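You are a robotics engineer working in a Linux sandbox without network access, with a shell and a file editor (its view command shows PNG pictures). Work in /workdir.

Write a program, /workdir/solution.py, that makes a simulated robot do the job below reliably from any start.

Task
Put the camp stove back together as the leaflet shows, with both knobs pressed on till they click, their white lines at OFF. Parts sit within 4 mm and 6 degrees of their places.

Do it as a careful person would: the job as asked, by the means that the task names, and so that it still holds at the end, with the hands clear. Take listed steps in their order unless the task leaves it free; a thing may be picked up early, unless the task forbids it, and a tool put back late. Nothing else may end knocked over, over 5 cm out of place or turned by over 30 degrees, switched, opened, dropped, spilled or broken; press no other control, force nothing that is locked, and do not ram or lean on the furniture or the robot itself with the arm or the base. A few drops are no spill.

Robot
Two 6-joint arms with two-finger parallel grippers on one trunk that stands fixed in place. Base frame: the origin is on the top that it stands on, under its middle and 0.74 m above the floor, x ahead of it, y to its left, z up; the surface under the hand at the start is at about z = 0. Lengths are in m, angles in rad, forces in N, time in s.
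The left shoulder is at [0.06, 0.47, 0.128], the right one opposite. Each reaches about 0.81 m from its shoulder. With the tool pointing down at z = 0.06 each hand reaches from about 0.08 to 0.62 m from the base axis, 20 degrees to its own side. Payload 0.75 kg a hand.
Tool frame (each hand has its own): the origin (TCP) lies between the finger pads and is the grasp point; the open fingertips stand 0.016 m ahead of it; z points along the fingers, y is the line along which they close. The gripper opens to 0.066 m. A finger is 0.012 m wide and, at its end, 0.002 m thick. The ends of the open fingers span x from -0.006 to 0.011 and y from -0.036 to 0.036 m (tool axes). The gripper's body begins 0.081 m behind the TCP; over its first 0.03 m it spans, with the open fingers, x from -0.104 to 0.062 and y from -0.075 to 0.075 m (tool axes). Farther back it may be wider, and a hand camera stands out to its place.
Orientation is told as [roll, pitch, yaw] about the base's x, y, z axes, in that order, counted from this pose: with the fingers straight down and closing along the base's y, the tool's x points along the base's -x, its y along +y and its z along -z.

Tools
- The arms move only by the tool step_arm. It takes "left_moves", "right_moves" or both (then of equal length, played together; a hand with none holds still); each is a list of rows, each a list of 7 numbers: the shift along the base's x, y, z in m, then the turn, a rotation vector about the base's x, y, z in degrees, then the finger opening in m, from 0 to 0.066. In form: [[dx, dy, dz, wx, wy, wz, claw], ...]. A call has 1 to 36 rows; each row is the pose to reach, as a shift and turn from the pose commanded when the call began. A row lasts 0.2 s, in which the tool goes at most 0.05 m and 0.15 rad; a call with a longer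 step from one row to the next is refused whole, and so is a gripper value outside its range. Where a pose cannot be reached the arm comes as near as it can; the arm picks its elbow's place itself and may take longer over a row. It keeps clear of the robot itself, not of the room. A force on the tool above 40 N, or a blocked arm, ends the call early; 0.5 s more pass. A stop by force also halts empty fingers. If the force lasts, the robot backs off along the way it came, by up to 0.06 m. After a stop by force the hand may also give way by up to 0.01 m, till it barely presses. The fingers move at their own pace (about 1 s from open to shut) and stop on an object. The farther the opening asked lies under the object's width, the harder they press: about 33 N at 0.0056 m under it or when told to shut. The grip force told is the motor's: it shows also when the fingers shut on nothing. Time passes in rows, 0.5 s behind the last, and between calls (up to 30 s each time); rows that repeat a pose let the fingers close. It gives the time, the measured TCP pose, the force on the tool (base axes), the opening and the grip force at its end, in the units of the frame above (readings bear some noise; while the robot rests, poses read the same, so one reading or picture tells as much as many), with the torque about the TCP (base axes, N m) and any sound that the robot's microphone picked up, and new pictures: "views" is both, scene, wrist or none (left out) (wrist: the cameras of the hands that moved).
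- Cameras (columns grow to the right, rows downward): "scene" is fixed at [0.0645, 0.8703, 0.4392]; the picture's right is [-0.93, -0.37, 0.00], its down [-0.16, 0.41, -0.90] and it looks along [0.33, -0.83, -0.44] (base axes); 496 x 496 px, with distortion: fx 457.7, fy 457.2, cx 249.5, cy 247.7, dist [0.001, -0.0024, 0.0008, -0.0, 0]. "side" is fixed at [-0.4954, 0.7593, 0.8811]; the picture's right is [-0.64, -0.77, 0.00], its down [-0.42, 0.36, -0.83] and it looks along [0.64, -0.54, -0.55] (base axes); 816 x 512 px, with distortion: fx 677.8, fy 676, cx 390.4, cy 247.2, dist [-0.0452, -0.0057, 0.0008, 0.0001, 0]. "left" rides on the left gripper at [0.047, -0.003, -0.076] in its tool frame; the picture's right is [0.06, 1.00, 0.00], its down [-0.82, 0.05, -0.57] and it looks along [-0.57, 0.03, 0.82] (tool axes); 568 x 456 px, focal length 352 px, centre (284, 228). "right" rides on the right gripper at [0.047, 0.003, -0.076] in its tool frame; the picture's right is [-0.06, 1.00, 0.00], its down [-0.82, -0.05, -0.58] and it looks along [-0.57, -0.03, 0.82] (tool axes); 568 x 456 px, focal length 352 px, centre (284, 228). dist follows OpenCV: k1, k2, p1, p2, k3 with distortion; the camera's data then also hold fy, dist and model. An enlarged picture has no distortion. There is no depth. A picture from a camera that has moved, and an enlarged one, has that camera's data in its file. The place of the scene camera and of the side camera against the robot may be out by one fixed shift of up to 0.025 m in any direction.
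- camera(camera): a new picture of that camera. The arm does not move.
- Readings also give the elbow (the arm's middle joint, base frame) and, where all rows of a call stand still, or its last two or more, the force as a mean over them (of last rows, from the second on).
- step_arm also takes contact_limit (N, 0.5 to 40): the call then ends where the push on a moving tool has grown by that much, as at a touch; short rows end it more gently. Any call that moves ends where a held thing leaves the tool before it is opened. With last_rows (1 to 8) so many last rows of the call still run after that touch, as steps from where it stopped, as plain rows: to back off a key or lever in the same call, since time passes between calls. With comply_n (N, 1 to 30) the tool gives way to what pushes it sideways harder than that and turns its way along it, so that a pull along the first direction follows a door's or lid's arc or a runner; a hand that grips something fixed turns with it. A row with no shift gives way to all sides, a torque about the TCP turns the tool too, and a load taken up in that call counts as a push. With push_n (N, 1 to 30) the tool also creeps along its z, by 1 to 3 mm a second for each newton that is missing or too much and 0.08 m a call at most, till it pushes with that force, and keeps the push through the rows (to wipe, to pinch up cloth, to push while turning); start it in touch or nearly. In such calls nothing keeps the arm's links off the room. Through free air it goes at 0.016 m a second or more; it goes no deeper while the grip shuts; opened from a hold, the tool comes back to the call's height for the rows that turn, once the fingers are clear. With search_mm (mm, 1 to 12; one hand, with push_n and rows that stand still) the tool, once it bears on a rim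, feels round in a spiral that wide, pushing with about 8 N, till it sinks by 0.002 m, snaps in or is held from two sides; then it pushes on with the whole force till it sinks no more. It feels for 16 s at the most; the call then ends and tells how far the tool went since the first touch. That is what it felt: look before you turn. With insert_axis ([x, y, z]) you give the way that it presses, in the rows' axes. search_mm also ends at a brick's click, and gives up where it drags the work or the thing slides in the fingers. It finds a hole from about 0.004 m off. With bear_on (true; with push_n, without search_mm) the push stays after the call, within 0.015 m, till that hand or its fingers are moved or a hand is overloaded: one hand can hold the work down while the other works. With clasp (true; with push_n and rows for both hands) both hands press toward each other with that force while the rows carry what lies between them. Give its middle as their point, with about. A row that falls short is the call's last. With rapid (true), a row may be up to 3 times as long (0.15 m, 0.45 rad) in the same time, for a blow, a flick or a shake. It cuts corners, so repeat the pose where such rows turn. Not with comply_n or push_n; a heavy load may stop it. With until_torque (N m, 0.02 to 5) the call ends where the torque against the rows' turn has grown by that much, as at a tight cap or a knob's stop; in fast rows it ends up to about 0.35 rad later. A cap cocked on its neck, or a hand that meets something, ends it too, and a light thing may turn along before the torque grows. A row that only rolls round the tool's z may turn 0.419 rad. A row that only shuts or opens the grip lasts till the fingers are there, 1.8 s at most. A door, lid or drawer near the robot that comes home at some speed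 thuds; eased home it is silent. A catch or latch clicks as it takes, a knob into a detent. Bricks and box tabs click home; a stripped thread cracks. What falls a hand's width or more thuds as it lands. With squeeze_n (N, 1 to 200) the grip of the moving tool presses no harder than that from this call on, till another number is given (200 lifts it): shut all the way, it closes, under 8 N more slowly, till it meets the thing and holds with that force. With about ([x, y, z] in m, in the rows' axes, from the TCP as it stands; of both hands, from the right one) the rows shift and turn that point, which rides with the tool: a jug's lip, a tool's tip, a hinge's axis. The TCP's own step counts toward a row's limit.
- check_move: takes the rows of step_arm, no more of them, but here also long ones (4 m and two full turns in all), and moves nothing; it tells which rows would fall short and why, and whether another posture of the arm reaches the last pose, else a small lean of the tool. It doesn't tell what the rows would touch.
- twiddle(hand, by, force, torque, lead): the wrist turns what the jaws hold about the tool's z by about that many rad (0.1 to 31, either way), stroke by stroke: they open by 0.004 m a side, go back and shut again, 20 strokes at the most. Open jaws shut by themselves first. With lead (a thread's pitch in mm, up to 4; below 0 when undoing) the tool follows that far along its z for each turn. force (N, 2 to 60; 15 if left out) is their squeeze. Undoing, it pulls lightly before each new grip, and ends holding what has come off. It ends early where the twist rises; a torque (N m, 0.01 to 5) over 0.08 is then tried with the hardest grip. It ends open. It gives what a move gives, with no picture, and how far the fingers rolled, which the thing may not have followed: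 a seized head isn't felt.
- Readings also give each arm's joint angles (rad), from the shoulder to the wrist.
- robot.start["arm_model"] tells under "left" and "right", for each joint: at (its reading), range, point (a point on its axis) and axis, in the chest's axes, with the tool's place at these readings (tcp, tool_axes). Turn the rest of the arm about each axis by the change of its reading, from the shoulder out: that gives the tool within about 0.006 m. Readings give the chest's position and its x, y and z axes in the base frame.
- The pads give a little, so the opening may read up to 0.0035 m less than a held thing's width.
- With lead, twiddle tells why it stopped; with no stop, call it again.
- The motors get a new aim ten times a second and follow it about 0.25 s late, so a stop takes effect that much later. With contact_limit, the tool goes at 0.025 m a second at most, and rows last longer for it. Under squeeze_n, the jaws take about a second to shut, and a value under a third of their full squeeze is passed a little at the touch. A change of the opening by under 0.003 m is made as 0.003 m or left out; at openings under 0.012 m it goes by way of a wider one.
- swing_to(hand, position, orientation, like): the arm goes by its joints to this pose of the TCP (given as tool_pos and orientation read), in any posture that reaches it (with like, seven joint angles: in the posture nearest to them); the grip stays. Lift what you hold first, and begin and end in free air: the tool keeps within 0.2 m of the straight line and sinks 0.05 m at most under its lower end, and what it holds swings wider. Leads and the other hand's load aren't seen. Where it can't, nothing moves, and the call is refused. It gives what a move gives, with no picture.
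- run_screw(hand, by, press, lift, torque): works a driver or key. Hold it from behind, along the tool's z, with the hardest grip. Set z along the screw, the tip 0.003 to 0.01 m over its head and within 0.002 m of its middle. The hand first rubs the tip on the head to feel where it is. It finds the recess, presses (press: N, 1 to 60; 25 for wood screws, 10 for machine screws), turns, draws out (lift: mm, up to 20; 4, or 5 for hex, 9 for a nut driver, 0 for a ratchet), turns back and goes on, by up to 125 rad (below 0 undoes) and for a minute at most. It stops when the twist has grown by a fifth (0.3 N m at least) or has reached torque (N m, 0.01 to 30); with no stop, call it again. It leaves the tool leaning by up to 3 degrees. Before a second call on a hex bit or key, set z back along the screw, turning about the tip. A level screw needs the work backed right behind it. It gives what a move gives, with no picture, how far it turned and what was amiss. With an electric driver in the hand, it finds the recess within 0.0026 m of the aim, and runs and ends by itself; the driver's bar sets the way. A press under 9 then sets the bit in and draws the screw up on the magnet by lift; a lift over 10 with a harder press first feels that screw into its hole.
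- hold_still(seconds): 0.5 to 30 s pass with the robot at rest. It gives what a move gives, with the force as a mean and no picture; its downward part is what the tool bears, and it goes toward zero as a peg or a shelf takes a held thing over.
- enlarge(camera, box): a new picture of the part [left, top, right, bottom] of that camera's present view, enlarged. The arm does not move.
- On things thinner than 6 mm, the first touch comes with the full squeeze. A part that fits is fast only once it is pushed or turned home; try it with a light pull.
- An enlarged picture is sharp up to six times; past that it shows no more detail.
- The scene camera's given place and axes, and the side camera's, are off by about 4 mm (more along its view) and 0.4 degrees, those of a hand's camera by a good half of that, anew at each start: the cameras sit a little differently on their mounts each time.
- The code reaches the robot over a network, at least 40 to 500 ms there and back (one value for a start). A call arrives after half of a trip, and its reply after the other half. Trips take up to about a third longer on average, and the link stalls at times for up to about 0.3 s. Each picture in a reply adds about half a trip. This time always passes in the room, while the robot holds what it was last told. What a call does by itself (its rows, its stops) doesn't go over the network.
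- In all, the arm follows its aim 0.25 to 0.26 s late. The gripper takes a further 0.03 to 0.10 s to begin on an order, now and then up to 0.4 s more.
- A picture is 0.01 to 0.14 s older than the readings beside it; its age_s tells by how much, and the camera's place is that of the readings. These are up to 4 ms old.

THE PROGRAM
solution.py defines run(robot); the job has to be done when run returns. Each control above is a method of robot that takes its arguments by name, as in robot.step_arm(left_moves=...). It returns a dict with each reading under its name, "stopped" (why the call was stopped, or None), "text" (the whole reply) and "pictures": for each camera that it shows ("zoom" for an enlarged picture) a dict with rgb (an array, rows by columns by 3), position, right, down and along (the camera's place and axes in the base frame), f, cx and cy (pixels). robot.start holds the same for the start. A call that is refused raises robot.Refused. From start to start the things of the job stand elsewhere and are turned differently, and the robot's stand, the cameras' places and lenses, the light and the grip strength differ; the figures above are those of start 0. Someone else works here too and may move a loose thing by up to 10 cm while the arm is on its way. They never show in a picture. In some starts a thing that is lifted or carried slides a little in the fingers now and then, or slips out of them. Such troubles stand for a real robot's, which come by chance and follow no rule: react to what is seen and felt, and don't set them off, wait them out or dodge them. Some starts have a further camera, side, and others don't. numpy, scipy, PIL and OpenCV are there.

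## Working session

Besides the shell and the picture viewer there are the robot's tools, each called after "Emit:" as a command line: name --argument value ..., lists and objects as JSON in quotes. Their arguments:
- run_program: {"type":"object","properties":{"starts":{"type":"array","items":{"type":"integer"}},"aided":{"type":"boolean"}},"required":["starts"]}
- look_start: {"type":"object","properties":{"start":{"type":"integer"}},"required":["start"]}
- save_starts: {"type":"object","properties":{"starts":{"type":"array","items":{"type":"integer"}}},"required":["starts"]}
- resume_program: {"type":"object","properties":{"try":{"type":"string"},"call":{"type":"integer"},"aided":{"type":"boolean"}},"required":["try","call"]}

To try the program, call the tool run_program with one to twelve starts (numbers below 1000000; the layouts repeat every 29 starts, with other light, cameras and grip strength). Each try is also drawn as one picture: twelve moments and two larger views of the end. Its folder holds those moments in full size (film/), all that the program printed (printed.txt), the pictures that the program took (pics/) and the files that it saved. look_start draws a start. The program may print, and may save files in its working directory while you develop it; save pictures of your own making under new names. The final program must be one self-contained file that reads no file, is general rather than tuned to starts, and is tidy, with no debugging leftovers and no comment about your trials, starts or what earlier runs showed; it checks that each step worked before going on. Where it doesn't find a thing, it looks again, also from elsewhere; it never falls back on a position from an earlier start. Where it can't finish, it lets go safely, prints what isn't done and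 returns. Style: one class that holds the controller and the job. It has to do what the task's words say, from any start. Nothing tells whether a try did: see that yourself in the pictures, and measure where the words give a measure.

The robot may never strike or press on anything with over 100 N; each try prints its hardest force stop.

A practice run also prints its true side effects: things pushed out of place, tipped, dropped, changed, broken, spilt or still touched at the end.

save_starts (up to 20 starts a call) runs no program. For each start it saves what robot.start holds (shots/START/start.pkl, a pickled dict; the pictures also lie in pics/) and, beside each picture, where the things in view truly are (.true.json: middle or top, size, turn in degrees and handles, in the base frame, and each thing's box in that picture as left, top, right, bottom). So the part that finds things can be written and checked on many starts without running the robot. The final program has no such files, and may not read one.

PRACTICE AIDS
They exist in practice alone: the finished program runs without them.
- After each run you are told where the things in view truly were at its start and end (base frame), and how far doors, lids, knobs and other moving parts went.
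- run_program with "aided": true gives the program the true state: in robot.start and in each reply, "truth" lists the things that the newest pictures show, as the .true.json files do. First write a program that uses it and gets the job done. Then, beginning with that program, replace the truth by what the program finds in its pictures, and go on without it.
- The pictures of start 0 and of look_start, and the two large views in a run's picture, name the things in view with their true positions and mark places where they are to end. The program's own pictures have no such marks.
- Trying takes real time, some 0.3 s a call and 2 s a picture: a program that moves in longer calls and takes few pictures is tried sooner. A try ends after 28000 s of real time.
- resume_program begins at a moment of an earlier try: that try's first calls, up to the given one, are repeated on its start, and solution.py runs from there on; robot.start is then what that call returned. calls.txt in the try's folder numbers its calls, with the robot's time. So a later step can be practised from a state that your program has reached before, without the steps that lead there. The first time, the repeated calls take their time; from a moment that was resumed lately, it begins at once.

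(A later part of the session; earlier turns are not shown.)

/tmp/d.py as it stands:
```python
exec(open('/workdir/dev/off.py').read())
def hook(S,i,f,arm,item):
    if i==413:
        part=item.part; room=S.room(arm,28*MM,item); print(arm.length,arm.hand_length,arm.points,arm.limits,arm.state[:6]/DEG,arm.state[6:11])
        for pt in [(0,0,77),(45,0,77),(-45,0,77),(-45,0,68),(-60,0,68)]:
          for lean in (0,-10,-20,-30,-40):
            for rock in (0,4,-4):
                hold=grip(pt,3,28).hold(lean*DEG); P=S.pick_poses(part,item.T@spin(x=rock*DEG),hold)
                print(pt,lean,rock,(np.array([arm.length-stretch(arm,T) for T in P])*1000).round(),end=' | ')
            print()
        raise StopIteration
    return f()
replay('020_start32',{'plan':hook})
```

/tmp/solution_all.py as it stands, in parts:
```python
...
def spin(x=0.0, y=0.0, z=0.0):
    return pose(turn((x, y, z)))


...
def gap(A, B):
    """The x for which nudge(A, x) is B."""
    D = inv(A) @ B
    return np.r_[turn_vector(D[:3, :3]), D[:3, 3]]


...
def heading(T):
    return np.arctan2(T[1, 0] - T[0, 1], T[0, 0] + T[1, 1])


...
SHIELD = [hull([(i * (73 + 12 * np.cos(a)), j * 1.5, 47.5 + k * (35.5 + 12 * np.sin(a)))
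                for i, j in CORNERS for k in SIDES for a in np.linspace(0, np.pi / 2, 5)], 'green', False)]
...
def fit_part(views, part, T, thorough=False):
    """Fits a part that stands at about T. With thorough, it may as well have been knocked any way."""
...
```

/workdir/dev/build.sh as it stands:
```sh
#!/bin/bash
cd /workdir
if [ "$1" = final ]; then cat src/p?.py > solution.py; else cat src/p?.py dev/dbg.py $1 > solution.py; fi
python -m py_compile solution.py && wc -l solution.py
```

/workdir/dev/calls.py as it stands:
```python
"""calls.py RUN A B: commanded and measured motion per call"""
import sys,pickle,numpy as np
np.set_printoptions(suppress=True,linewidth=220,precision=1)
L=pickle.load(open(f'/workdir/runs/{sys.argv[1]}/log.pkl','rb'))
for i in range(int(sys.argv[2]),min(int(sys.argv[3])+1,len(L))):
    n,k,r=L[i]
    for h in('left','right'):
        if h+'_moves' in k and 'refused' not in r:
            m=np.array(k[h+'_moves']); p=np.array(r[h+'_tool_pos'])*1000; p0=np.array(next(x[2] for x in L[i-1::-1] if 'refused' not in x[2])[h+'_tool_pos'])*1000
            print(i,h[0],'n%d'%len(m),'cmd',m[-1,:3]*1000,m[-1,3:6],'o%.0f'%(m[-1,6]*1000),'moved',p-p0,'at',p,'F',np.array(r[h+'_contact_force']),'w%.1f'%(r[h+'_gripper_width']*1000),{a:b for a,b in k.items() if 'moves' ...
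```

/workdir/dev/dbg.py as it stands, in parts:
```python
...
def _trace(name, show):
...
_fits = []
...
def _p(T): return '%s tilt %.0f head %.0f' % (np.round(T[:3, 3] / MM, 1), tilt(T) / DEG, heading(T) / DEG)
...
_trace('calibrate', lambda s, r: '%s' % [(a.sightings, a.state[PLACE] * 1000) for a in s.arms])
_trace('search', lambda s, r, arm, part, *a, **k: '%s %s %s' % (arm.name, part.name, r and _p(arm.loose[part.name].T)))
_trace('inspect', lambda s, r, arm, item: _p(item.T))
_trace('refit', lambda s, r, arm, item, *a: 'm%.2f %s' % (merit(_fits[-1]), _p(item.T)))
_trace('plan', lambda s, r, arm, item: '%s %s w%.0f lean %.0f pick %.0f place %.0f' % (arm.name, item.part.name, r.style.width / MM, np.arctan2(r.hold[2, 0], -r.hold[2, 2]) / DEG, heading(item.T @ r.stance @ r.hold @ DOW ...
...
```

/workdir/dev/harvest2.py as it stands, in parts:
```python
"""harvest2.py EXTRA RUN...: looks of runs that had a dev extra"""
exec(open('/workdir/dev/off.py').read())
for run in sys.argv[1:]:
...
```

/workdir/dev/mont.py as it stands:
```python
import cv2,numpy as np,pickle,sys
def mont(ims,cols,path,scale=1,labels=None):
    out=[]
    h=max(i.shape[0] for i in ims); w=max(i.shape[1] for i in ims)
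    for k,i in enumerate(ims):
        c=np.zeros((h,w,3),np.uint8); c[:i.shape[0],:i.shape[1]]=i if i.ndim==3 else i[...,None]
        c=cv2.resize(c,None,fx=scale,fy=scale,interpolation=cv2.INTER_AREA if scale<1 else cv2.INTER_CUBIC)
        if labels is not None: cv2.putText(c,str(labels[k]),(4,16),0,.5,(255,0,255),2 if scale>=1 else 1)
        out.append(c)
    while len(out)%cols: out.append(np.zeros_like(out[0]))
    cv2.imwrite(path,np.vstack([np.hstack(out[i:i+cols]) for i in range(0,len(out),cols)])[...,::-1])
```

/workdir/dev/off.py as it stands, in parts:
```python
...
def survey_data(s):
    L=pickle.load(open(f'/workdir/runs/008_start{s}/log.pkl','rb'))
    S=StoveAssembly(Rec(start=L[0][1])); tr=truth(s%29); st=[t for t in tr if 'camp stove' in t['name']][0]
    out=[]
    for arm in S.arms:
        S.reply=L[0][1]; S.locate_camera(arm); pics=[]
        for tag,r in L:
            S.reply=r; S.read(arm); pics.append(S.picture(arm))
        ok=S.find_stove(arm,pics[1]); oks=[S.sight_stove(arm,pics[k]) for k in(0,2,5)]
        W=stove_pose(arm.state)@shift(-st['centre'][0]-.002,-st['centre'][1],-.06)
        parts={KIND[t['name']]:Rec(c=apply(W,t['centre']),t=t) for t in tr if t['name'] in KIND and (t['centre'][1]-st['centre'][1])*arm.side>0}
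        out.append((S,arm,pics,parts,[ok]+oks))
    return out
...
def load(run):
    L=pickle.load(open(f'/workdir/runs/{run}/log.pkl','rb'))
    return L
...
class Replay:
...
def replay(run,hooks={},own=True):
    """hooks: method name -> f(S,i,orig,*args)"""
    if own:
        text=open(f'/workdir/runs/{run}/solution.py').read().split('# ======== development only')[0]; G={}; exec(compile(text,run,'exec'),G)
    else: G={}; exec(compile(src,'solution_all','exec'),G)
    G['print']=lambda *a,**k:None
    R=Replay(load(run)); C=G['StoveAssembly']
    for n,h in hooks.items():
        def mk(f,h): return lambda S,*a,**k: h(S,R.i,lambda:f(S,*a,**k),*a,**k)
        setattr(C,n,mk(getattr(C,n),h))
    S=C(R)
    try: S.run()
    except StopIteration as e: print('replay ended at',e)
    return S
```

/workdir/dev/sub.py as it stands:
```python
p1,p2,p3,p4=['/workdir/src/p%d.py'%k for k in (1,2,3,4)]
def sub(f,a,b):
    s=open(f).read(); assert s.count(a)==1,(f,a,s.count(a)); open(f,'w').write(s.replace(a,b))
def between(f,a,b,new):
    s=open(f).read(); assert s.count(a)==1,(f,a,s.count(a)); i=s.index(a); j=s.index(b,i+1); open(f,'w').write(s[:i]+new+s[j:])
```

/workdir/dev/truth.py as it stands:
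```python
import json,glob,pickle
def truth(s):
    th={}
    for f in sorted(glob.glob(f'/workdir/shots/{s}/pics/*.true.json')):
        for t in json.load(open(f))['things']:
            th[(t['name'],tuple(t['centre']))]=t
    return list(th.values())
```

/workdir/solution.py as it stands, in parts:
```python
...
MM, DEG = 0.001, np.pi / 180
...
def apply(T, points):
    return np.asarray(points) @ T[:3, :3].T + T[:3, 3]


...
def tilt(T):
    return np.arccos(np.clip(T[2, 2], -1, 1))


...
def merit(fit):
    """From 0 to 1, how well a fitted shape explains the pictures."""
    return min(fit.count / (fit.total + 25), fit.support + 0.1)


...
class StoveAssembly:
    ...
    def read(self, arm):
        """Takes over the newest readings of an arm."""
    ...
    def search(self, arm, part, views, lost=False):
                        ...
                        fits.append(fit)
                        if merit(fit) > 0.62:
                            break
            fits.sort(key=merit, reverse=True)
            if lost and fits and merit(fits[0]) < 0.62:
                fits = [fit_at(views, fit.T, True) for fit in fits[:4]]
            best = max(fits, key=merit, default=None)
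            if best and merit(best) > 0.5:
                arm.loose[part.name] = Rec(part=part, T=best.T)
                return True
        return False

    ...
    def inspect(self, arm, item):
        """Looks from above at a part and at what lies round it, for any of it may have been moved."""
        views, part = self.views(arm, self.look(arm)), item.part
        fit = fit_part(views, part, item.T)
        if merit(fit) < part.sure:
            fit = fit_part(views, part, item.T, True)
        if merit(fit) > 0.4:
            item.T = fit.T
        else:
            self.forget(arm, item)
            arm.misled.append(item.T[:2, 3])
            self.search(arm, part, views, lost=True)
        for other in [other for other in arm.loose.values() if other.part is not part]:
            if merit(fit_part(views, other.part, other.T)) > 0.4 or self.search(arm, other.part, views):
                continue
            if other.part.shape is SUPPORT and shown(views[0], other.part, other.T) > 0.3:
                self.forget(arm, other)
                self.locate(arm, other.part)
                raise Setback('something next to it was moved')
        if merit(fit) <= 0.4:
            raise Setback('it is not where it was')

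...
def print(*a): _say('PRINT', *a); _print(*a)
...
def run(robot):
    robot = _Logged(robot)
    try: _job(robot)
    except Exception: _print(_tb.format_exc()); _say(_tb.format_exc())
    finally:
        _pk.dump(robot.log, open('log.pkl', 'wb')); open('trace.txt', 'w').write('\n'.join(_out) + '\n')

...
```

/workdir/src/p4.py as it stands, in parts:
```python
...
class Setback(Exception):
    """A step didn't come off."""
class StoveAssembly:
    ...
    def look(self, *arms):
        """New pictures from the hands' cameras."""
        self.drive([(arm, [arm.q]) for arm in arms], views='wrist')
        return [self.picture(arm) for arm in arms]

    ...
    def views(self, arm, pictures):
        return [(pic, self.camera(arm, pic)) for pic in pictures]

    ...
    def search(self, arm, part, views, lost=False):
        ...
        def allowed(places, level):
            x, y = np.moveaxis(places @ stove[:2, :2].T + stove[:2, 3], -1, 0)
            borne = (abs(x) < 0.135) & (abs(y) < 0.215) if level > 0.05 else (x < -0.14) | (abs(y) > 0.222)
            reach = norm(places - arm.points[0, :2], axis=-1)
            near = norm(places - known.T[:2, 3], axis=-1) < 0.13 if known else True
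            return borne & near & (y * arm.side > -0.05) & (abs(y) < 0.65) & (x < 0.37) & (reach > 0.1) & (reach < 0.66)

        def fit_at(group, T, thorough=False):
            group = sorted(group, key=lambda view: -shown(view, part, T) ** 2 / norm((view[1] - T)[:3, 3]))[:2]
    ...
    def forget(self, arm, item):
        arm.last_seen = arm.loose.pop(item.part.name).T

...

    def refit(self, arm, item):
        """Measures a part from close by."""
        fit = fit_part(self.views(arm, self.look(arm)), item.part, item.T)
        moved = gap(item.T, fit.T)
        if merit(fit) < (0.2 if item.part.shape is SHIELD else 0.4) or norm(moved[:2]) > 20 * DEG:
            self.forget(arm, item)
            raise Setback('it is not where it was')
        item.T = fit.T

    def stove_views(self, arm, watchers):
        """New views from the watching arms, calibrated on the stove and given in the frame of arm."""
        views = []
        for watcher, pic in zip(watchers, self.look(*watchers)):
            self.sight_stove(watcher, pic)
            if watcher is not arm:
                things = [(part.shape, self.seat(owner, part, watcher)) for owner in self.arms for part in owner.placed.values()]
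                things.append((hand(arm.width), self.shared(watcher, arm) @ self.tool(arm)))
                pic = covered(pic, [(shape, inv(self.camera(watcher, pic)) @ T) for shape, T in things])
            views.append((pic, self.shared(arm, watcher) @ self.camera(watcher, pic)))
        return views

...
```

```bash
cd /workdir; for s in 0 2; do echo "=== $s"; grep -v 'search .* False' runs/023_start$s/trace.txt | grep -v -e 'measure_held True' -e 'approach short [-]*[0-3]\.[0-9] aside [01]\.' -e '#16 ' | cut -c1-200 | awk '!/drip ring/' | sed -n 5,400p; done | head -420
```

```text
=== 0
#29 t44 approach short -3.5 aside 3.1
#29 t44 insert FAILED
#47 placed rot[ 0.  -0.1 -0. ] pos[-0.7 -0.  -1.1] 0.64
#50 t66 inspect [ 327.3 -353.3    6.7] tilt 3 head -3
#52 refit SETBACK it is not where it was
#52 pick SETBACK it is not where it was
#60 t79 inspect [ 382.7 -350.1    7.2] tilt 0 head -0
#62 t82 refit m0.75 [ 383.4 -350.1    6.5] tilt 1 head 0
#76 t97 sight_stove right no: n 36/47
#86 placed rot[ 0.5  0.2 -0. ] pos[ 0.3  0.4 -0.9] 0.76
#87 t109 plan left burner base w48 lean 10 pick -14 place -135
#89 t111 inspect [216.2 381.2   3. ] tilt 14 head -0
#89 t111 plan left burner base w48 lean -135 pick -14 place -90 REST tip 75
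#91 t115 inspect [214.9 381.5   3.1] tilt 13 head 0
#91 t115 plan left burner base w48 lean -135 pick 0 place -90 REST tip 75
#93 t118 refit m0.66 [215.3 381.4  -0.5] tilt 15 head 2
#117 t153 search left burner base [280.2 -29.8  78.6] tilt 90 head -91
#117 t153 plan left burner base w48 lean 75 pick -92 place 15 REST tip 45
#119 t158 inspect [278.8 -28.5  81.2] tilt 90 head -92
#119 t158 plan left burner base w48 lean 75 pick -92 place 15 REST tip 45
#121 t161 refit m0.42 [279.  -28.4  81.9] tilt 90 head -92
#143 t187 search left burner base [276.    4.   57.4] tilt 2 head -13
#143 t187 plan left burner base w48 lean -0 pick -73 place -45
#145 t190 inspect [275.9   4.2  57.7] tilt 2 head -12
#145 t190 plan left burner base w48 lean -0 pick -12 place -45
#148 t195 refit m0.54 [275.7   4.7  58.7] tilt 2 head -13
#173 placed rot[0.3 0.3 0. ] pos[-0.1  0.4 -1.8] 0.68
#174 t222 install DONE left burner base
#174 t222 plan right burner base w48 lean 10 pick 75 place 45
#176 t225 inspect [ 104.  -302.9   -1.5] tilt 0 head 0
#176 t225 plan right burner base w48 lean -135 pick 75 place 45 REST tip 75
#178 t228 inspect [ 103.7 -303.3   -2.5] tilt 1 head 1
#178 t228 plan right burner base w48 lean -135 pick 76 place 45 REST tip 75
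#180 t231 refit m0.63 [ 103.9 -303.2   -1.9] tilt 0 head -0
#201 t261 search right burner base [320.8 -34.3  62.6] tilt 11 head 1
#201 t261 plan right burner base w48 lean 10 pick 61 place 45
#203 t264 inspect [320.9 -34.2  62.5] tilt 9 head 0
#203 t264 plan right burner base w48 lean 10 pick 60 place 45
#205 t266 refit m0.67 [321.1 -34.2  62.4] tilt 9 head -0
#231 placed rot[-0.3 -0.2  0. ] pos[-0.3 -0.1 -1.7] 0.74
#232 t292 install DONE right burner base
#232 t292 plan left flame ring w54 lean -0 pick -15 place -45
#234 t295 inspect [341.7 407.2   8.5] tilt 0 head 2
#234 t295 plan left flame ring w54 lean -135 pick 92 place -90 REST tip 75
#236 t300 inspect [341.2 406.9   9.2] tilt 1 head 1
#236 t300 plan left flame ring w54 lean -135 pick 91 place -90 REST tip 75
#238 t303 refit m0.39 [341.7 406.9   9.3] tilt 0 head 4
#259 t334 search left flame ring [277.3  11.   71.5] tilt 179 head 102
#259 t334 plan left flame ring w54 lean -135 pick 97 place -90 REST tip 75
#261 t344 inspect [276.4  10.3  74.2] tilt 180 head 20
#261 t344 plan left flame ring w54 lean -135 pick 97 place -90 REST tip 75
#263 t347 refit m0.48 [276.4  10.9  74.8] tilt 179 head 45
#282 t374 search left flame ring [278.6   8.4  57.1] tilt 2 head -1
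#282 t374 plan left flame ring w54 lean -0 pick -61 place -45
#284 t378 inspect [278.    9.4  58.8] tilt 1 head -1
#284 t378 plan left flame ring w54 lean -0 pick -61 place -45
#286 t381 refit m0.34 [278.2   9.2  58.7] tilt 1 head -2
#308 placed rot[ 0.2 -0.3  0. ] pos[ 0.7 -0.5 -1.8] 0.68
#309 t405 install DONE left flame ring
#309 t405 plan right flame ring w54 lean 10 pick 8 place 45
#313 t412 search right pan support [ 448.4 -360.2    6.7] tilt 0 head -7
#313 inspect SETBACK something next to it was moved
FLIP FAILED something next to it was moved
#316 t415 plan right flame ring w54 lean 10 pick 11 place 45
#318 t419 inspect [ 233.1 -515.3    3.3] tilt 16 head -5
#318 t419 plan right flame ring w54 lean 10 pick 11 place 45
#320 t421 refit m0.43 [ 232.9 -515.5    3.5] tilt 16 head -7
#342 placed rot[-0.1  0.  -0. ] pos[-1.6  0.5 -1.5] 0.74
#343 t446 install DONE right flame ring
#343 t446 plan left burner disc w57 lean -0 pick -52 place -45
#345 t449 inspect [421.9 405.3   9.1] tilt 1 head -7
#345 t449 plan left burner disc w57 lean -135 pick 38 place -90 REST tip 75
#347 t454 inspect [420.9 405.4   9. ] tilt 1 head -7
#347 t454 plan left burner disc w57 lean -135 pick 38 place -90 REST tip 75
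#349 t457 refit m0.49 [421.3 405.5   9.4] tilt 1 head -7
#378 t494 search left burner disc [284.4   8.1  69.3] tilt 170 head 166
#378 t494 plan left burner disc w57 lean 135 pick -85 place 60 REST tip 90
#380 t501 inspect [285.1   5.7  74.3] tilt 180 head 138
#380 t501 plan left burner disc w57 lean -135 pick 98 place -90 REST tip 75
#383 t510 refit m0.60 [284.4   6.5  74.2] tilt 179 head 120
#402 t537 search left burner disc [279.8  15.3  58.9] tilt 2 head 3
#402 t537 plan left burner disc w57 lean -0 pick -42 place -45
#404 t541 inspect [279.9  15.6  58.6] tilt 0 head 2
#404 t541 plan left burner disc w57 lean -0 pick -58 place -45
#406 t544 refit m0.57 [279.7  15.4  59.2] tilt 0 head 2
#416 t554 approach short -7.2 aside 1.8
#418 t556 approach short -5.2 aside 1.7
#425 placed rot[ 0.7 -0.3  0. ] pos[-0.1  0.7 -1.3] 0.6
#426 t565 install DONE left burner disc
#426 t565 plan right burner disc w57 lean -0 pick 77 place 45
#428 t568 inspect [ 435.1 -492.9    8.4] tilt 0 head 1
#428 t568 plan right burner disc w57 lean -135 pick -164 place 45 REST tip 75
#430 t579 inspect [ 435.8 -491.9    9.2] tilt 1 head 1
#430 t579 plan right burner disc w57 lean -135 pick -164 place 45 REST tip 75
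#432 t582 refit m0.49 [ 435.9 -492.     9. ] tilt 1 head 2
#464 t622 search right burner disc [276.1 -87.6  73.3] tilt 178 head -41
#464 t622 plan right burner disc w57 lean -135 pick -101 place 45 REST tip 75
#466 t631 inspect [275.6 -86.8  75.1] tilt 179 head -36
#466 t631 plan right burner disc w57 lean -135 pick -101 place 45 REST tip 75
#468 t634 refit m0.60 [275.5 -86.5  75.1] tilt 179 head -37
#497 t669 search right burner disc [276.8 -87.4  57.7] tilt 1 head -3
#497 t669 plan right burner disc w57 lean -0 pick 72 place 45
#499 t673 inspect [276.7 -87.9  58.6] tilt 1 head -3
#499 t673 plan right burner disc w57 lean -0 pick 72 place 45
#501 t675 refit m0.50 [276.9 -87.7  59. ] tilt 0 head -2
#512 t687 approach short -5.0 aside 1.1
#521 placed rot[ 0.2  0.  -0.1] pos[-1.3  0.2 -1.5] 0.55
#522 t697 install DONE right burner disc
#522 t697 plan left pan support w6 lean -10 pick -1 place -90
#524 t700 inspect [472.6 275.5   6.6] tilt 0 head -1
#524 t700 plan left pan support w6 lean -10 pick -1 place -90
#526 t702 refit m0.53 [469.8 275.1   5.7] tilt 3 head -1
#549 placed rot[ 0.  -0.1  0.1] pos[-0.4 -0.4 -1.5] 0.71
#550 t729 install DONE left pan support
#550 t729 plan right pan support w6 lean -0 pick -7 place 0
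#552 t731 inspect [ 448.  -358.5    6.3] tilt 0 head -7
#552 t731 plan right pan support w6 lean -0 pick -7 place 0
#554 t733 refit m0.86 [ 448.1 -359.     6.2] tilt 0 head -7
#582 placed rot[-0.  0. -0.] pos[-0.8 -1.4 -1.1] 0.72
#583 t763 install DONE right pan support
#583 t763 plan left knob w36 lean -0 pick -26 place -90 REST tip 0
#585 t767 inspect [538.  408.9   7.5] tilt 1 head -86
#585 t767 plan left knob w36 lean -135 pick 93 place -45 REST tip 75
#587 t772 inspect [538.7 408.7   7.8] tilt 0 head -87
#587 t772 plan left knob w36 lean -135 pick 93 place -45 REST tip 75
#589 t776 refit m0.54 [538.7 409.    8.4] tilt 1 head -87
#607 t804 search left knob [309.4 -23.4  80.6] tilt 141 head 166
#607 t804 plan left knob w36 lean -120 pick 152 place -45 REST tip 75
#609 t814 inspect [308.1 -24.2  84.7] tilt 88 head 133
#609 t814 plan left knob w36 lean 45 pick -46 place 150 REST tip 15
#612 t823 refit m0.50 [310.  -24.   77.4] tilt 91 head 135
#631 t850 search left knob [282.    4.7  56.3] tilt 1 head -30
#631 t850 plan left knob w11 lean -0 pick -30 place 0
#633 t854 inspect [281.6   6.   58.8] tilt 2 head -30
#633 t854 plan left knob w11 lean -0 pick -30 place 0
#635 t857 refit m0.61 [281.3   6.1  59.5] tilt 3 head -30
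   #653 step_arm stopped in row 8 (left hand): it sank and bears again, or is held from two sides; the commanded pose is now the measured one {'the left tool went since the first touch': [0.0006, 0.00
#657 placed rot[ 0.4 -0.1 -0.1] pos[ 0.5  0.3 -1. ] 0.81
#658 t884 install DONE left knob
#658 t884 plan right knob w11 lean -0 pick -16 place 0
#660 t887 inspect [ 533.6 -523.4    6.9] tilt 2 head -15
#660 t887 plan right knob w36 lean -135 pick 135 place 45 REST tip 75
#662 t894 inspect [ 534.  -524.2    6.5] tilt 1 head -16
#662 t894 plan right knob w36 lean -135 pick 134 place 45 REST tip 75
#664 t896 refit m0.63 [ 533.6 -523.8    6.8] tilt 0 head -16
#688 t937 search right knob [295.7 -59.4  77.5] tilt 87 head -137
#688 t937 plan right knob w36 lean -120 pick 47 place 45 REST tip 75
#690 t945 inspect [296.6 -58.7  77.6] tilt 89 head 118
#690 t945 plan right knob w36 lean -90 pick 46 place 45 REST tip 60
#693 t949 refit m0.40 [296.9 -59.3  76. ] tilt 93 head 22
#693 t949 approach short -3.5 aside 38.7
#693 pick SETBACK the fingers were blocked
#697 t954 plan right knob w36 lean -105 pick 49 place 45 REST tip 75
#699 t956 inspect [304.9 -49.7  78. ] tilt 90 head -88
#699 t956 plan right knob w36 lean 60 pick 51 place 90 REST tip 30
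#702 t960 refit m0.58 [305.2 -49.6  78. ] tilt 92 head -87
#720 t982 search right knob [276.9 -82.5  57.3] tilt 1 head -55
#720 t982 plan right knob w11 lean -0 pick -55 place 0
#722 t987 inspect [276.5 -83.8  59.6] tilt 0 head -55
#722 t987 plan right knob w11 lean -0 pick -55 place 0
#724 t990 refit m0.62 [276.6 -83.7  59.7] tilt 0 head -54
   #741 step_arm stopped in row 8 (right hand): it sank and bears again, or is held from two sides; the commanded pose is now the measured one {'the right tool went since the first touch': [0.0008, -0
#745 placed rot[-0.1 -0.1  0.2] pos[ 0.4 -0.4 -0.4] 0.75
#746 t1017 install DONE right knob
=== 2
#42 t60 inspect [ 308.7 -352.9    6.6] tilt 3 head 0
#44 t63 refit m0.64 [ 308.6 -353.2    7.9] tilt 1 head 0
#67 placed rot[ 0.3 -0.   0. ] pos[ 0.5 -0.6 -1. ] 0.63
#68 t89 plan left burner base w48 lean -0 pick -39 place -45
#70 t92 inspect [170.4 354.8  -0.6] tilt 1 head -10
#70 t92 plan left burner base w48 lean -135 pick -84 place -90 REST tip 75
#72 t96 inspect [169.7 355.2  -1. ] tilt 1 head -10
#72 t96 plan left burner base w48 lean -135 pick -86 place -90 REST tip 75
#74 t99 refit m0.63 [169.8 354.9  -0.4] tilt 0 head -11
#94 t129 search left burner base [46.4  5.1 14.6] tilt 120 head -160
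#94 t129 plan left burner base w48 lean 75 pick -169 place 15 REST tip 45
#96 t136 search left burner base [22.7  1.5 54.4] tilt 161 head -135
#96 inspect SETBACK it is not where it was
#96 pick SETBACK it is not where it was
#100 t143 plan left burner base w48 lean 105 pick -159 place 15 REST tip 75
#102 t146 inspect [ 20.7 -13.   31.3] tilt 20 head -136
#102 plan SETBACK there is no room to take it
#102 pick SETBACK there is no room to take it
#110 t160 search left burner base [262.1 226.5  18.2] tilt 105 head 34
#110 t160 plan left burner base w48 lean 90 pick -1 place 15 REST tip 60
#112 t167 inspect [261.9 227.3  20.2] tilt 117 head 53
#112 t167 plan left burner base w48 lean 105 pick -2 place 15 REST tip 75
#114 t170 refit m0.42 [261.  229.5  21.4] tilt 117 head 53
#121 pick SETBACK the fingers missed it
#125 t182 plan left burner base w48 lean 105 pick -2 place 15 REST tip 75
#127 t184 inspect [260.5 229.9  24.8] tilt 114 head 123
#127 t184 plan left burner base w48 lean 105 pick 0 place 15 REST tip 75
#129 t187 refit m0.41 [259.3 229.3  26.6] tilt 112 head 122
#135 pick SETBACK the fingers missed it
#139 t197 plan left burner base w48 lean 105 pick 0 place 15 REST tip 75
#141 t199 inspect [225.1 226.8  12.2] tilt 71 head 61
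#141 t199 plan left burner base w48 lean -60 pick -5 place -60 REST tip 30
#144 refit SETBACK it is not where it was
#144 pick SETBACK it is not where it was
#150 t212 search left burner base [292.3 386.7  30.7] tilt 171 head 29
#150 t212 plan left burner base w48 lean -135 pick -73 place -45 REST tip 75
#152 t218 inspect [293.8 382.   40.4] tilt 179 head -31
#152 t218 plan left burner base w48 lean -135 pick -95 place -45 REST tip 75
#155 t223 refit m0.25 [293.5 382.8  37.6] tilt 179 head -27
#161 pick SETBACK the fingers missed it
#165 install SETBACK left burner base: the fingers missed it
INSTALL FAILED left burner base: the fingers missed it
#169 t237 plan right burner base w48 lean 10 pick 72 place 45
#171 t241 inspect [ 113.3 -281.9   -1. ] tilt 1 head -3
#171 t241 plan right burner base w48 lean -135 pick 72 place 75 REST tip 75
#173 t244 inspect [ 112.9 -283.    -1.4] tilt 2 head -2
#173 t244 plan right burner base w48 lean -135 pick 73 place 75 REST tip 75
#175 t247 refit m0.63 [ 112.9 -282.4   -1.2] tilt 1 head -3
#192 t267 approach short 9.2 aside 2.0
#197 t275 search right burner base [278.7 -42.6  93.4] tilt 105 head -103
#197 t275 plan right burner base w48 lean 90 pick 77 place 75 REST tip 60
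#199 t280 inspect [278.7 -42.7  94.5] tilt 104 head -104
#199 t280 plan right burner base w48 lean 90 pick 77 place 75 REST tip 60
#201 t282 refit m0.65 [278.8 -42.7  94.6] tilt 104 head -101
#220 t303 search right burner base [268.3 -84.1  71.8] tilt 37 head -4
#220 t303 plan right burner base w48 lean 10 pick 71 place 45
#222 t308 inspect [269.2 -83.1  72.8] tilt 39 head -4
#222 t308 plan right burner base w48 lean 10 pick 71 place 45
#224 t310 refit m0.58 [268.8 -83.8  72.8] tilt 38 head -4
#244 placed rot[-0.2 -0.2  0. ] pos[-0.3 -0.3 -1.7] 0.77
#245 t333 install DONE right burner base
#245 t333 plan left flame ring w54 lean -10 pick -17 place -45
#247 t338 inspect [296.  409.7   8.2] tilt 0 head -2
#247 t338 plan left flame ring w54 lean -135 pick -2 place -90 REST tip 75
#249 t342 inspect [295.4 410.    8.2] tilt 0 head -3
#249 t342 plan left flame ring w54 lean -135 pick 27 place -90 REST tip 75
#252 t346 refit m0.34 [295.2 410.3   7.6] tilt 0 head -4
#283 t383 search left flame ring [297.1  15.4  79.1] tilt 179 head 47
#283 t383 plan left flame ring w54 lean -135 pick 59 place -90 REST tip 75
#285 t392 inspect [295.5  14.7  73.6] tilt 179 head -159
#285 t392 plan left flame ring w54 lean -135 pick 61 place -90 REST tip 75
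#287 t395 refit m0.43 [295.5  14.4  74.4] tilt 179 head -152
#305 t421 search left flame ring [301.    9.2  57.2] tilt 2 head 2
#305 t421 plan left flame ring w54 lean -10 pick -43 place -45
#307 t425 inspect [301.    9.7  58.6] tilt 1 head 2
#307 t425 plan left flame ring w54 lean -10 pick -58 place -45
#309 t427 refit m0.25 [300.3   9.8  59.4] tilt 0 head 2
#320 t439 approach short -6.3 aside 0.9
#328 placed rot[176.2   5.2  23.1] pos[-10.6  -2.6   4.2] 0.38
#328 t446 plan left flame ring w54 lean -135 pick -124 place -90 REST tip 75
#330 t451 inspect [413.5  63.7  68.7] tilt 20 head 121
#330 t451 plan left flame ring w54 lean -0 pick -29 place -45
#333 t458 refit m0.38 [413.5  63.6  69.3] tilt 20 head 123
#353 placed rot[-4.  -5.   5.8] pos[ -2.1   0.6 -10.4] 0.49
#353 t477 plan left flame ring w54 lean -10 pick -38 place -45
#355 t480 inspect [417.6  62.4  68.7] tilt 3 head -39
#355 t480 plan left flame ring w54 lean -10 pick -39 place -45
#357 t482 refit m0.27 [418.1  62.3  69.1] tilt 3 head -38
#376 t499 insert FAILED
#394 placed rot[0.1 0.1 7.9] pos[ -1.5   0.4 -11.7] 0.67
#394 t515 plan left flame ring w54 lean -10 pick -51 place -45
#396 t517 inspect [417.9  61.8  68.5] tilt 0 head -36
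#396 t517 plan left flame ring w54 lean -10 pick -51 place -45
#398 t519 refit m0.28 [418.   61.7  69.4] tilt 0 head -34
#413 t533 approach short -4.4 aside 1.1
#424 placed rot[  2.8  -3.3 -14.4] pos[ -3.1  -0.6 -10.8] 0.6
#424 t543 plan left flame ring w54 lean -10 pick -59 place -45
#426 t545 inspect [415.6  61.8  69. ] tilt 4 head -58
#426 t545 plan left flame ring w54 lean -10 pick -59 place -45
#428 t548 refit m0.23 [415.7  61.5  69.2] tilt 4 head -62
#438 t558 approach short -3.4 aside 2.2
#444 t563 insert FAILED
#462 placed rot[ -3.8 -11.9   4.6] pos[  0.3   1.9 -15.4] 0.5
#462 install SETBACK left flame ring: it does not sit right
INSTALL FAILED left flame ring: it does not sit right
#465 t582 plan right flame ring w54 lean -0 pick -0 place 45
#467 t585 inspect [ 345.2 -487.6   10.1] tilt 0 head 0
#467 t585 plan right flame ring w54 lean -135 pick 120 place 75 REST tip 75
#469 t591 inspect [ 344.9 -487.6    8.8] tilt 0 head 0
#469 t591 plan right flame ring w54 lean -135 pick 120 place 75 REST tip 75
#471 t594 refit m0.28 [ 345.3 -487.6    9.1] tilt 0 head 0
#486 t612 approach short 6.7 aside 1.4
#491 t621 search right flame ring [274.7 -58.   71.3] tilt 68 head 81
#491 t621 plan right flame ring w54 lean -60 pick 80 place 60 REST tip 30
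   #492 step_arm stopped in row 4 (right hand): the force on the tool passed its limit at 40 N (the readings are from after the stop) (hand on the other arm); the commanded pose is now the measured on
#492 pick SETBACK stopped in row 4 (right hand): the force on the tool passed its limit at 40 N (the readings are from after the stop) (hand on the other arm); the commanded pose is now the measured o
#495 t630 plan right flame ring w54 lean -60 pick 80 place 60 REST tip 30
#497 t632 inspect [276.4 -50.4  97.2] tilt 106 head -102
#497 t632 plan right flame ring w54 lean 90 pick 76 place 45 REST tip 60
#500 t637 refit m0.46 [277.  -49.5  98.9] tilt 106 head -105
#519 t657 search right flame ring [267.5 -84.2  66.9] tilt 29 head -6
#519 t657 plan right flame ring w54 lean 10 pick 84 place 45
#521 t661 inspect [268.2 -83.6  70. ] tilt 36 head -1
#521 t661 plan right flame ring w54 lean 10 pick 75 place 45
#523 t664 refit m0.42 [268.6 -83.5  70.4] tilt 37 head -1
#543 placed rot[ 0.3  0.2 -0. ] pos[-1.5 -0.8 -0.7] 0.75
#544 t687 install DONE right flame ring
#544 t687 plan left burner disc w57 lean -10 pick -32 place -45
#546 t689 inspect [395.7 426.2   9.4] tilt 5 head -1
#546 t689 plan left burner disc w57 lean -135 pick 75 place -90 REST tip 75
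#548 t695 inspect [393.9 426.5   8.6] tilt 5 head 0
#548 t695 plan left burner disc w57 lean -135 pick 90 place -90 REST tip 75
#550 t698 refit m0.48 [394.1 426.1   8.4] tilt 5 head 0
#587 t740 search left burner disc [299.8   7.7  70.4] tilt 175 head -5
#587 t740 plan left burner disc w57 lean -135 pick 20 place -90 REST tip 75
#589 t746 inspect [298.6   8.2  72.8] tilt 179 head 103
#589 t746 plan left burner disc w57 lean -135 pick 36 place -90 REST tip 75
#591 t749 refit m0.55 [298.4   8.4  72.7] tilt 179 head 122
#600 t756 approach short 6.4 aside 2.7
#600 pick SETBACK the fingers were blocked
#604 t760 plan left burner disc w57 lean -135 pick 64 place -90 REST tip 75
#606 t763 inspect [298.1   7.5  72.5] tilt 179 head 154
#606 t763 plan left burner disc w57 lean -135 pick 64 place -90 REST tip 75
#608 t766 refit m0.59 [298.1   7.4  73.1] tilt 179 head 166
#629 t794 search left burner disc [297.9  20.   61.3] tilt 1 head 3
#629 t794 plan left burner disc w57 lean -10 pick -87 place -45
#631 t797 inspect [297.6  19.1  58.7] tilt 0 head 3
#631 t797 plan left burner disc w57 lean -10 pick -72 place -45
#633 t800 refit m0.51 [298.1  19.4  59.3] tilt 0 head 3
#643 t810 approach short -5.4 aside 1.5
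#653 placed rot[0.1 0.4 0. ] pos[ 0.1  0.  -0.8] 0.14
#655 t822 search left burner disc [408.1  57.4  77.8] tilt 22 head 3
#655 t822 plan left burner disc w57 lean -10 pick -147 place -45
#657 inspect SETBACK it is not where it was
#657 pick SETBACK it is not where it was
#663 t841 search left burner disc [408.3  57.6  78.4] tilt 22 head 3
#663 t841 plan left burner disc w57 lean -10 pick -148 place -45
#665 inspect SETBACK it is not where it was
#665 pick SETBACK it is not where it was
#673 t863 search left burner disc [399.6 111.5  49.2] tilt 50 head 4
#673 plan SETBACK there is no room to take it
#673 pick SETBACK there is no room to take it
#676 install SETBACK left burner disc: there is no room to take it
INSTALL FAILED left burner disc: there is no room to take it
#679 t871 plan right burner disc w57 lean -0 pick 52 place 45
#681 t875 inspect [ 586.7 -530.8    0.6] tilt 5 head 7
#681 plan SETBACK there is no room to take it
#681 pick SETBACK there is no room to take it
FLIP FAILED there is no room to take it
#687 t884 search right burner disc [ 587.6 -531.5   -0.4] tilt 7 head -14
#687 t884 plan right burner disc w57 lean -10 pick 31 place 45
#689 t888 inspect [ 586.9 -530.7    0.5] tilt 5 head -14
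#689 t888 plan right burner disc w57 lean -0 pick 61 place 45
#692 t892 refit m0.55 [ 586.9 -531.1    0.6] tilt 5 head -13
#727 placed rot[ 0.4 -0.4 -0.9] pos[ 1.4  1.1 -1.4] 0.52
#728 t930 install DONE right burner disc
#728 t930 plan left pan support w6 lean -10 pick 1 place -90
#730 t932 inspect [491.3 292.8   7.7] tilt 0 head 2
#730 t932 plan left pan support w6 lean -10 pick 2 place -90
#732 t935 refit m0.53 [489.3 292.8   6.3] tilt 3 head 2
#756 placed rot[ 0.   0.  -0.2] pos[-0.4 -0.3 -1.2] 0.76
#757 t962 install DONE left pan support
#757 t962 plan right pan support w6 lean -0 pick 1 place 0
#759 t964 inspect [ 478.6 -357.4    7. ] tilt 0 head 1
#759 t964 plan right pan support w6 lean -0 pick 1 place 0
#761 t966 refit m0.86 [ 479.  -357.4    7.1] tilt 0 head 1
#789 placed rot[-0.1 -0.  -0. ] pos[ 1.2 -0.5 -1.4] 0.72
#790 t996 install DONE right pan support
#790 t996 plan left knob w11 lean -0 pick 1 place 0
#792 t999 inspect [512.2 424.7   9.3] tilt 2 head 2
#792 t999 plan left knob w36 lean -135 pick -87 place -45 REST tip 75
#794 t1005 inspect [511.7 424.3   8.8] tilt 0 head 1
#794 t1005 plan left knob w36 lean -135 pick -89 place -45 REST tip 75
#796 t1008 refit m0.65 [512.4 424.    9.1] tilt 0 head 1
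#813 t1034 search left knob [302.6   3.3  82.1] tilt 178 head 16
#813 plan SETBACK there is no room to take it
#813 pick SETBACK there is no room to take it
#818 t1043 search left knob [303.1   3.2  81.1] tilt 178 head 157
#818 t1043 plan left knob w36 lean 135 pick -49 place 135 REST tip 90
#820 t1048 inspect [302.8   4.3  85.3] tilt 179 head 80
#820 t1048 plan left knob w36 lean 135 pick -48 place 135 REST tip 90
#822 t1050 refit m0.47 [303.3   3.5  84.8] tilt 179 head 99
#838 t1075 search left knob [302.2  -0.9  71.3] tilt 92 head -127
#838 t1075 plan left knob w36 lean -105 pick -46 place -45 REST tip 75
#840 t1082 inspect [301.8   1.1  74.9] tilt 89 head -127
#840 t1082 plan left knob w36 lean -105 pick -46 place -45 REST tip 75
#842 t1085 refit m0.29 [301.3   1.2  76.8] tilt 91 head 54
#842 t1085 approach short -48.5 aside 27.0
#842 pick SETBACK the fingers were blocked
#846 t1089 plan left knob w36 lean -105 pick -46 place -45 REST tip 75
#848 t1092 inspect [301.7   1.2  75.1] tilt 89 head 54
#848 t1092 plan left knob w36 lean -105 pick -46 place -45 REST tip 75
#850 t1095 refit m0.29 [301.2   1.1  77.1] tilt 91 head 54
#856 t1100 approach short -2.9 aside 2.2
#870 t1116 search left knob [324.7 -13.8  89.1] tilt 155 head -58
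#870 plan SETBACK there is no room to take it
#870 pick SETBACK there is no room to take it
#875 t1124 search left knob [326.1 -14.8  87.7] tilt 158 head -34
#875 plan SETBACK there is no room to take it
#875 pick SETBACK there is no room to take it
#878 install SETBACK left knob: there is no room to take it
INSTALL FAILED left knob: there is no room to take it
#881 t1131 plan right knob w11 lean -0 pick -87 place 0
#883 t1136 inspect [ 499.6 -505.2    8.2] tilt 2 head -88
#883 t1136 plan right knob w36 lean -135 pick 92 place 45 REST tip 75
#885 t1144 inspect [ 499.3 -505.6    6.9] tilt 4 head -88
#885 t1144 plan right knob w36 lean 135 pick -88 place -135 REST tip 75
#888 t1153 refit m0.59 [ 499.  -505.3    8.5] tilt 1 head -89
#904 t1177 approach short 10.1 aside 3.3
#909 t1188 search right knob [295.3 -11.6  80.6] tilt 138 head -131
#909 plan SETBACK there is no room to take it
#909 pick SETBACK there is no room to take it
#914 t1198 search right knob [295.4 -10.9  78.4] tilt 137 head 50
#914 plan SETBACK there is no room to take it
#914 pick SETBACK there is no room to take it
#919 t1204 search right knob [295.6 -10.8  78.4] tilt 137 head -130
#919 plan SETBACK there is no room to take it
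#919 pick SETBACK there is no room to take it
#924 t1211 search right knob [295.4 -10.8  78.6] tilt 137 head 50
#924 plan SETBACK there is no room to take it
#924 pick SETBACK there is no room to take it
#929 t1218 search right knob [295.5 -10.7  78.8] tilt 137 head 49
#929 plan SETBACK there is no room to take it
#929 pick SETBACK there is no room to take it
#934 t1224 search right knob [295.5 -11.   79.5] tilt 137 head -130
#934 plan SETBACK there is no room to take it
#934 pick SETBACK there is no room to take it
#937 install SETBACK right knob: there is no room to take it
INSTALL FAILED right knob: there is no room to take it
```

```bash
cd /workdir; cat > dev/t/s1.py <<'E'
import sys
exec(open('/workdir/dev/off.py').read())
for run in sys.argv[1:]:
    text=open(f'/workdir/runs/{run}/solution.py').read()
    head,rest=text.split('# ======== development only'); G={}
    head=head.replace("                arm.loose[part.name] = Rec(part=part, T=best.T)\n                return True","                arm.loose[part.name] = Rec(part=part, T=best.T); _found(arm,part,best,lost)\n                return True")
    head=head.replace("            item.T = fit.T\n        else:","            item.T = fit.T; _found(arm,part,fit,'insp')\n        else:")
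    exec(compile(head,run,'exec'),G); G['_say']=lambda *a:None; G['print']=G['_say']
    extra=rest[rest.index("open('trace.txt'"):].split('\n',1)[1]; G['_job']=lambda r:G['StoveAssembly'](r).run(); exec(extra,G)
    R=Replay(load(run)); R.log=[]
    def found(arm,part,f,lost):
        if lost is True or lost and tilt(f.T)>.5: print(run,R.i,lost,arm.name,part.name,np.round(f.T[:3,3]*1000),'t%.0f m%.2f n%d/%d s%.2f low%.0f'%(tilt(f.T)/DEG,merit(f),f.count,f.total,f.support,1000*apply(f.T,part.points)[:,2].min()))
    G['_found']=found
    try: G['_job'](R)
    except StopIteration as e: print('ended',e)
E
python dev/t/s1.py 023_start0 > /tmp/s0.txt & python dev/t/s1.py 023_start2 > /tmp/s2.txt; wait; cat /tmp/s0.txt /tmp/s2.txt; python dev/calls.py 023_start2 489 493 | cut -c1-400
```

```text
023_start0 58 True right drip ring [ 382. -350.    7.] t1 m0.66 n573/817 s0.56 low7
023_start0 117 True left burner base [280. -30.  79.] t90 m0.66 n138/183 s0.91 low55
023_start0 119 insp left burner base [279. -29.  81.] t90 m0.66 n258/365 s0.84 low57
023_start0 143 True left burner base [276.   4.  57.] t2 m0.68 n306/425 s0.88 low57
023_start0 201 True right burner base [321. -34.  63.] t11 m0.66 n295/425 s0.74 low58
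023_start0 259 True left flame ring [277.  11.  71.] t179 m0.71 n273/362 s0.70 low54
023_start0 261 insp left flame ring [276.  10.  74.] t180 m0.71 n274/359 s0.79 low57
023_start0 282 True left flame ring [279.   8.  57.] t2 m0.66 n292/417 s0.75 low57
023_start0 313 True right pan support [ 448. -360.    7.] t0 m0.92 n731/770 s0.95 low6
023_start0 378 True left burner disc [284.   8.  69.] t170 m0.72 n189/237 s0.85 low50
023_start0 380 insp left burner disc [285.   6.  74.] t180 m0.69 n211/284 s0.87 low59
023_start0 402 True left burner disc [280.  15.  59.] t2 m0.63 n184/269 s1.00 low58
023_start0 464 True right burner disc [276. -88.  73.] t178 m0.70 n189/247 s0.84 low58
023_start0 466 insp right burner disc [276. -87.  75.] t179 m0.80 n218/248 s0.88 low60
023_start0 497 True right burner disc [277. -87.  58.] t1 m0.64 n188/270 s1.00 low57
023_start0 607 True left knob [309. -23.  81.] t141 m0.55 n87/134 s0.78 low51
023_start0 609 insp left knob [308. -24.  85.] t88 m0.54 n71/109 s0.64 low67
023_start0 631 True left knob [282.   5.  56.] t1 m0.72 n149/183 s0.83 low56
023_start0 688 True right knob [296. -59.  77.] t87 m0.53 n59/87 s0.63 low60
023_start0 690 insp right knob [297. -59.  78.] t89 m0.62 n93/124 s0.74 low60
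023_start0 699 insp right knob [305. -50.  78.] t90 m0.75 n142/166 s0.92 low60
023_start0 720 True right knob [277. -82.  57.] t1 m0.76 n158/183 s0.83 low57
023_start2 94 True left burner base [46.  5. 15.] t120 m0.52 n47/67 s0.71 low-16
023_start2 96 True left burner base [23.  2. 54.] t161 m0.61 n72/94 s0.77 low29
023_start2 110 True left burner base [262. 226.  18.] t105 m0.66 n172/235 s0.69 low-10
023_start2 112 insp left burner base [262. 227.  20.] t117 m0.54 n79/124 s0.64 low-10
023_start2 127 insp left burner base [260. 230.  25.] t114 m0.41 n48/92 s0.53 low-5
023_start2 141 insp left burner base [225. 227.  12.] t71 m0.53 n78/125 s0.63 low-10
023_start2 150 True left burner base [292. 387.  31.] t171 m0.59 n61/80 s0.69 low8
023_start2 152 insp left burner base [294. 382.  40.] t179 m0.55 n114/183 s0.62 low21
023_start2 197 True right burner base [279. -43.  93.] t105 m0.61 n180/272 s0.69 low65
023_start2 199 insp right burner base [279. -43.  95.] t104 m0.64 n203/295 s0.71 low67
023_start2 220 True right burner base [268. -84.  72.] t37 m0.69 n307/422 s0.85 low58
023_start2 222 insp right burner base [269. -83.  73.] t39 m0.68 n303/421 s0.80 low58
023_start2 283 True left flame ring [297.  15.  79.] t179 m0.72 n278/360 s0.69 low61
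023_start2 285 insp left flame ring [295.  15.  74.] t179 m0.73 n278/358 s0.80 low56
023_start2 305 True left flame ring [301.   9.  57.] t2 m0.65 n286/416 s0.77 low57
023_start2 491 True right flame ring [275. -58.  71.] t68 m0.53 n145/247 s0.54 low49
023_start2 497 insp right flame ring [276. -50.  97.] t106 m0.62 n227/342 s0.76 low67
023_start2 519 True right flame ring [267. -84.  67.] t29 m0.67 n288/404 s0.83 low59
023_start2 521 insp right flame ring [268. -84.  70.] t36 m0.71 n290/385 s0.85 low59
023_start2 587 True left burner disc [300.   8.  70.] t175 m0.75 n198/240 s0.85 low53
023_start2 589 insp left burner disc [299.   8.  73.] t179 m0.76 n207/248 s0.80 low57
023_start2 606 insp left burner disc [298.   8.  73.] t179 m0.77 n210/249 s0.84 low57
023_start2 629 True left burner disc [298.  20.  61.] t1 m0.66 n195/270 s0.96 low61
023_start2 655 True left burner disc [408.  57.  78.] t22 m0.65 n198/280 s0.88 low73
023_start2 663 True left burner disc [408.  58.  78.] t22 m0.62 n190/280 s0.87 low74
023_start2 673 True left burner disc [400. 111.  49.] t50 m0.54 n140/233 s0.44 low31
023_start2 687 True right burner disc [ 588. -532.   -0.] t7 m0.67 n172/234 s1.00 low-2
023_start2 813 True left knob [303.   3.  82.] t178 m0.72 n97/110 s0.90 low56
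023_start2 818 True left knob [303.   3.  81.] t178 m0.72 n97/110 s0.90 low56
023_start2 820 insp left knob [303.   4.  85.] t179 m0.64 n98/129 s0.71 low60
023_start2 838 True left knob [302.  -1.  71.] t92 m0.58 n99/147 s0.70 low53
023_start2 840 insp left knob [302.   1.  75.] t89 m0.54 n90/142 s0.61 low57
023_start2 848 insp left knob [302.   1.  75.] t89 m0.56 n93/143 s0.63 low57
023_start2 870 True left knob [325. -14.  89.] t155 m0.69 n70/77 s0.91 low60
023_start2 875 True left knob [326. -15.  88.] t158 m0.63 n63/75 s0.84 low58
023_start2 909 True right knob [295. -12.  81.] t138 m0.71 n119/144 s0.82 low59
023_start2 914 True right knob [295. -11.  78.] t137 m0.77 n122/134 s0.91 low57
023_start2 919 True right knob [296. -11.  78.] t137 m0.68 n111/140 s0.83 low57
023_start2 924 True right knob [295. -11.  79.] t137 m0.75 n117/133 s0.89 low57
023_start2 929 True right knob [295. -11.  79.] t137 m0.73 n114/132 s0.89 low57
023_start2 934 True right knob [295. -11.  79.] t137 m0.71 n114/137 s0.84 low58
489 r n2 cmd [ 6.9  3.1 47.7] [ 0.8 -1.3 -0.9] o66 moved [ 2.8 -0.7 42.2] at [ 278.4 -108.8  137.8] F [-0.3 -1.7 -3.8] w66.1  
490 r n18 cmd [-19.6  -0.1  74.7] [-52.2  22.2 -13.6] o66 moved [-15.9   0.6  85.5] at [ 262.5 -108.2  223.3] F [ -4.7 -10.4  -5.2] w66.1  
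491 r n1 cmd [ 0. -0.  0.] [-0. -0. -0.] o66 moved [0.  0.2 0.4] at [ 262.5 -108.   223.7] F [-4.9 -9.5 -6.2] w66.1 {'views': 'wrist'} 
492 r n4 cmd [ 28.   74.2 -33. ] [-6.4  3.1 17.9] o66 moved [ 14.   29.6 -11.9] at [276.5 -78.4 211.8] F [ 5.8 12.5  5.8] w66.1  
493 r n1 cmd [ 0. -0.  0.] [-0.  0. -0.] o66 moved [-0.2 -0.3 -0.3] at [276.3 -78.7 211.5] F [ 5.9 11.5  5.7] w66.1  
```

```bash
cd /workdir; python - <<'E'
exec(open('/workdir/dev/sub.py').read())
between(p4,"    def refit(self","    def stove_views",'''    def refit(self, arm, item):
        """Measures a part from close by."""
        part = item.part
        fit = fit_part(self.views(arm, self.look(arm)), part, item.T)
        if len(part.turns) > 4:
            fit.T = fit.T @ spin(z=-heading(inv(item.T) @ fit.T))
        if merit(fit) < (0.2 if part.shape is SHIELD else 0.4) or norm(gap(item.T, fit.T)[:3]) > 20 * DEG:
            self.forget(arm, item)
            raise Setback('it is not where it was')
        item.T = fit.T

''')
sub(p4,"""            reach = norm(places - arm.points[0, :2], axis=-1)
            near = norm(places - known.T[:2, 3], axis=-1) < 0.13 if known else True
            return borne & near & (y * arm.side > -0.05) & (abs(y) < 0.65) & (x < 0.37) & (reach > 0.1) & (reach < 0.66)
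""","""            reach = norm(places - arm.points[0, :2], axis=-1)
            off_robot = (reach > 0.1) & (norm(places, axis=-1) > 0.13)
            near = norm(places - known.T[:2, 3], axis=-1) < 0.13 if known else True
            return borne & near & off_robot & (reach < 0.66) & (y * arm.side > -0.05) & (abs(y) < 0.65) & (x < 0.37)
""")
s=open('dev/dbg.py').read()
s=s.replace("_trace('refit', lambda s, r, arm, item, *a: 'm%.2f %s' % (merit(_fits[-1]), _p(item.T)))","_last = []\n_fp = fit_part\ndef fit_part(*a, **k):\n    f = _fp(*a, **k); _last[:] = [f]; return f\n_trace('refit', lambda s, r, arm, item, *a: 'm%.2f %s' % (merit(_last[0]), _p(item.T)))")
s=s.replace("_trace('search', lambda s, r, arm, part, *a, **k: '%s %s %s' % (arm.name, part.name, r and _p(arm.loose[part.name].T)))","_trace('search', lambda s, r, arm, part, *a, **k: (r or k.get('lost') or part.name not in arm.loose) and '%s %s %s' % (arm.name, part.name, r and _p(arm.loose[part.name].T)))")
open('dev/dbg.py','w').write(s)
E
dev/build.sh; rm -rf src_v024; cp -r src src_v024; cat dev/scan.py
```

```text
1543 solution.py
import sys,re,glob,os
for d in sorted(glob.glob(f'/workdir/runs/{sys.argv[1]}_start*'),key=lambda d:int(d.split('start')[1])):
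    out=[];last=None
    for l in open(d+'/trace.txt'):
        if "'snap'" in l or not re.search(r'SETBACK|FAILED|False|failed|   #|Traceback|Error|REFUSED',l): continue
        m=re.search(r'#(\d+)',l)
        if 'SETBACK' in l and last==(m and m.group(1)): continue
        if 'SETBACK' in l: last=m.group(1)
        l=re.sub(r't\d+ ','',l.strip()); l=re.sub(r'; the commanded pose.*','',l); l=re.sub(r' w\d.*','',l) if 'measure_held' in l else l
        out.append(l[:130])
    print('==',os.path.basename(d),len(out)); print('   '+' | '.join(out[:22]))
```

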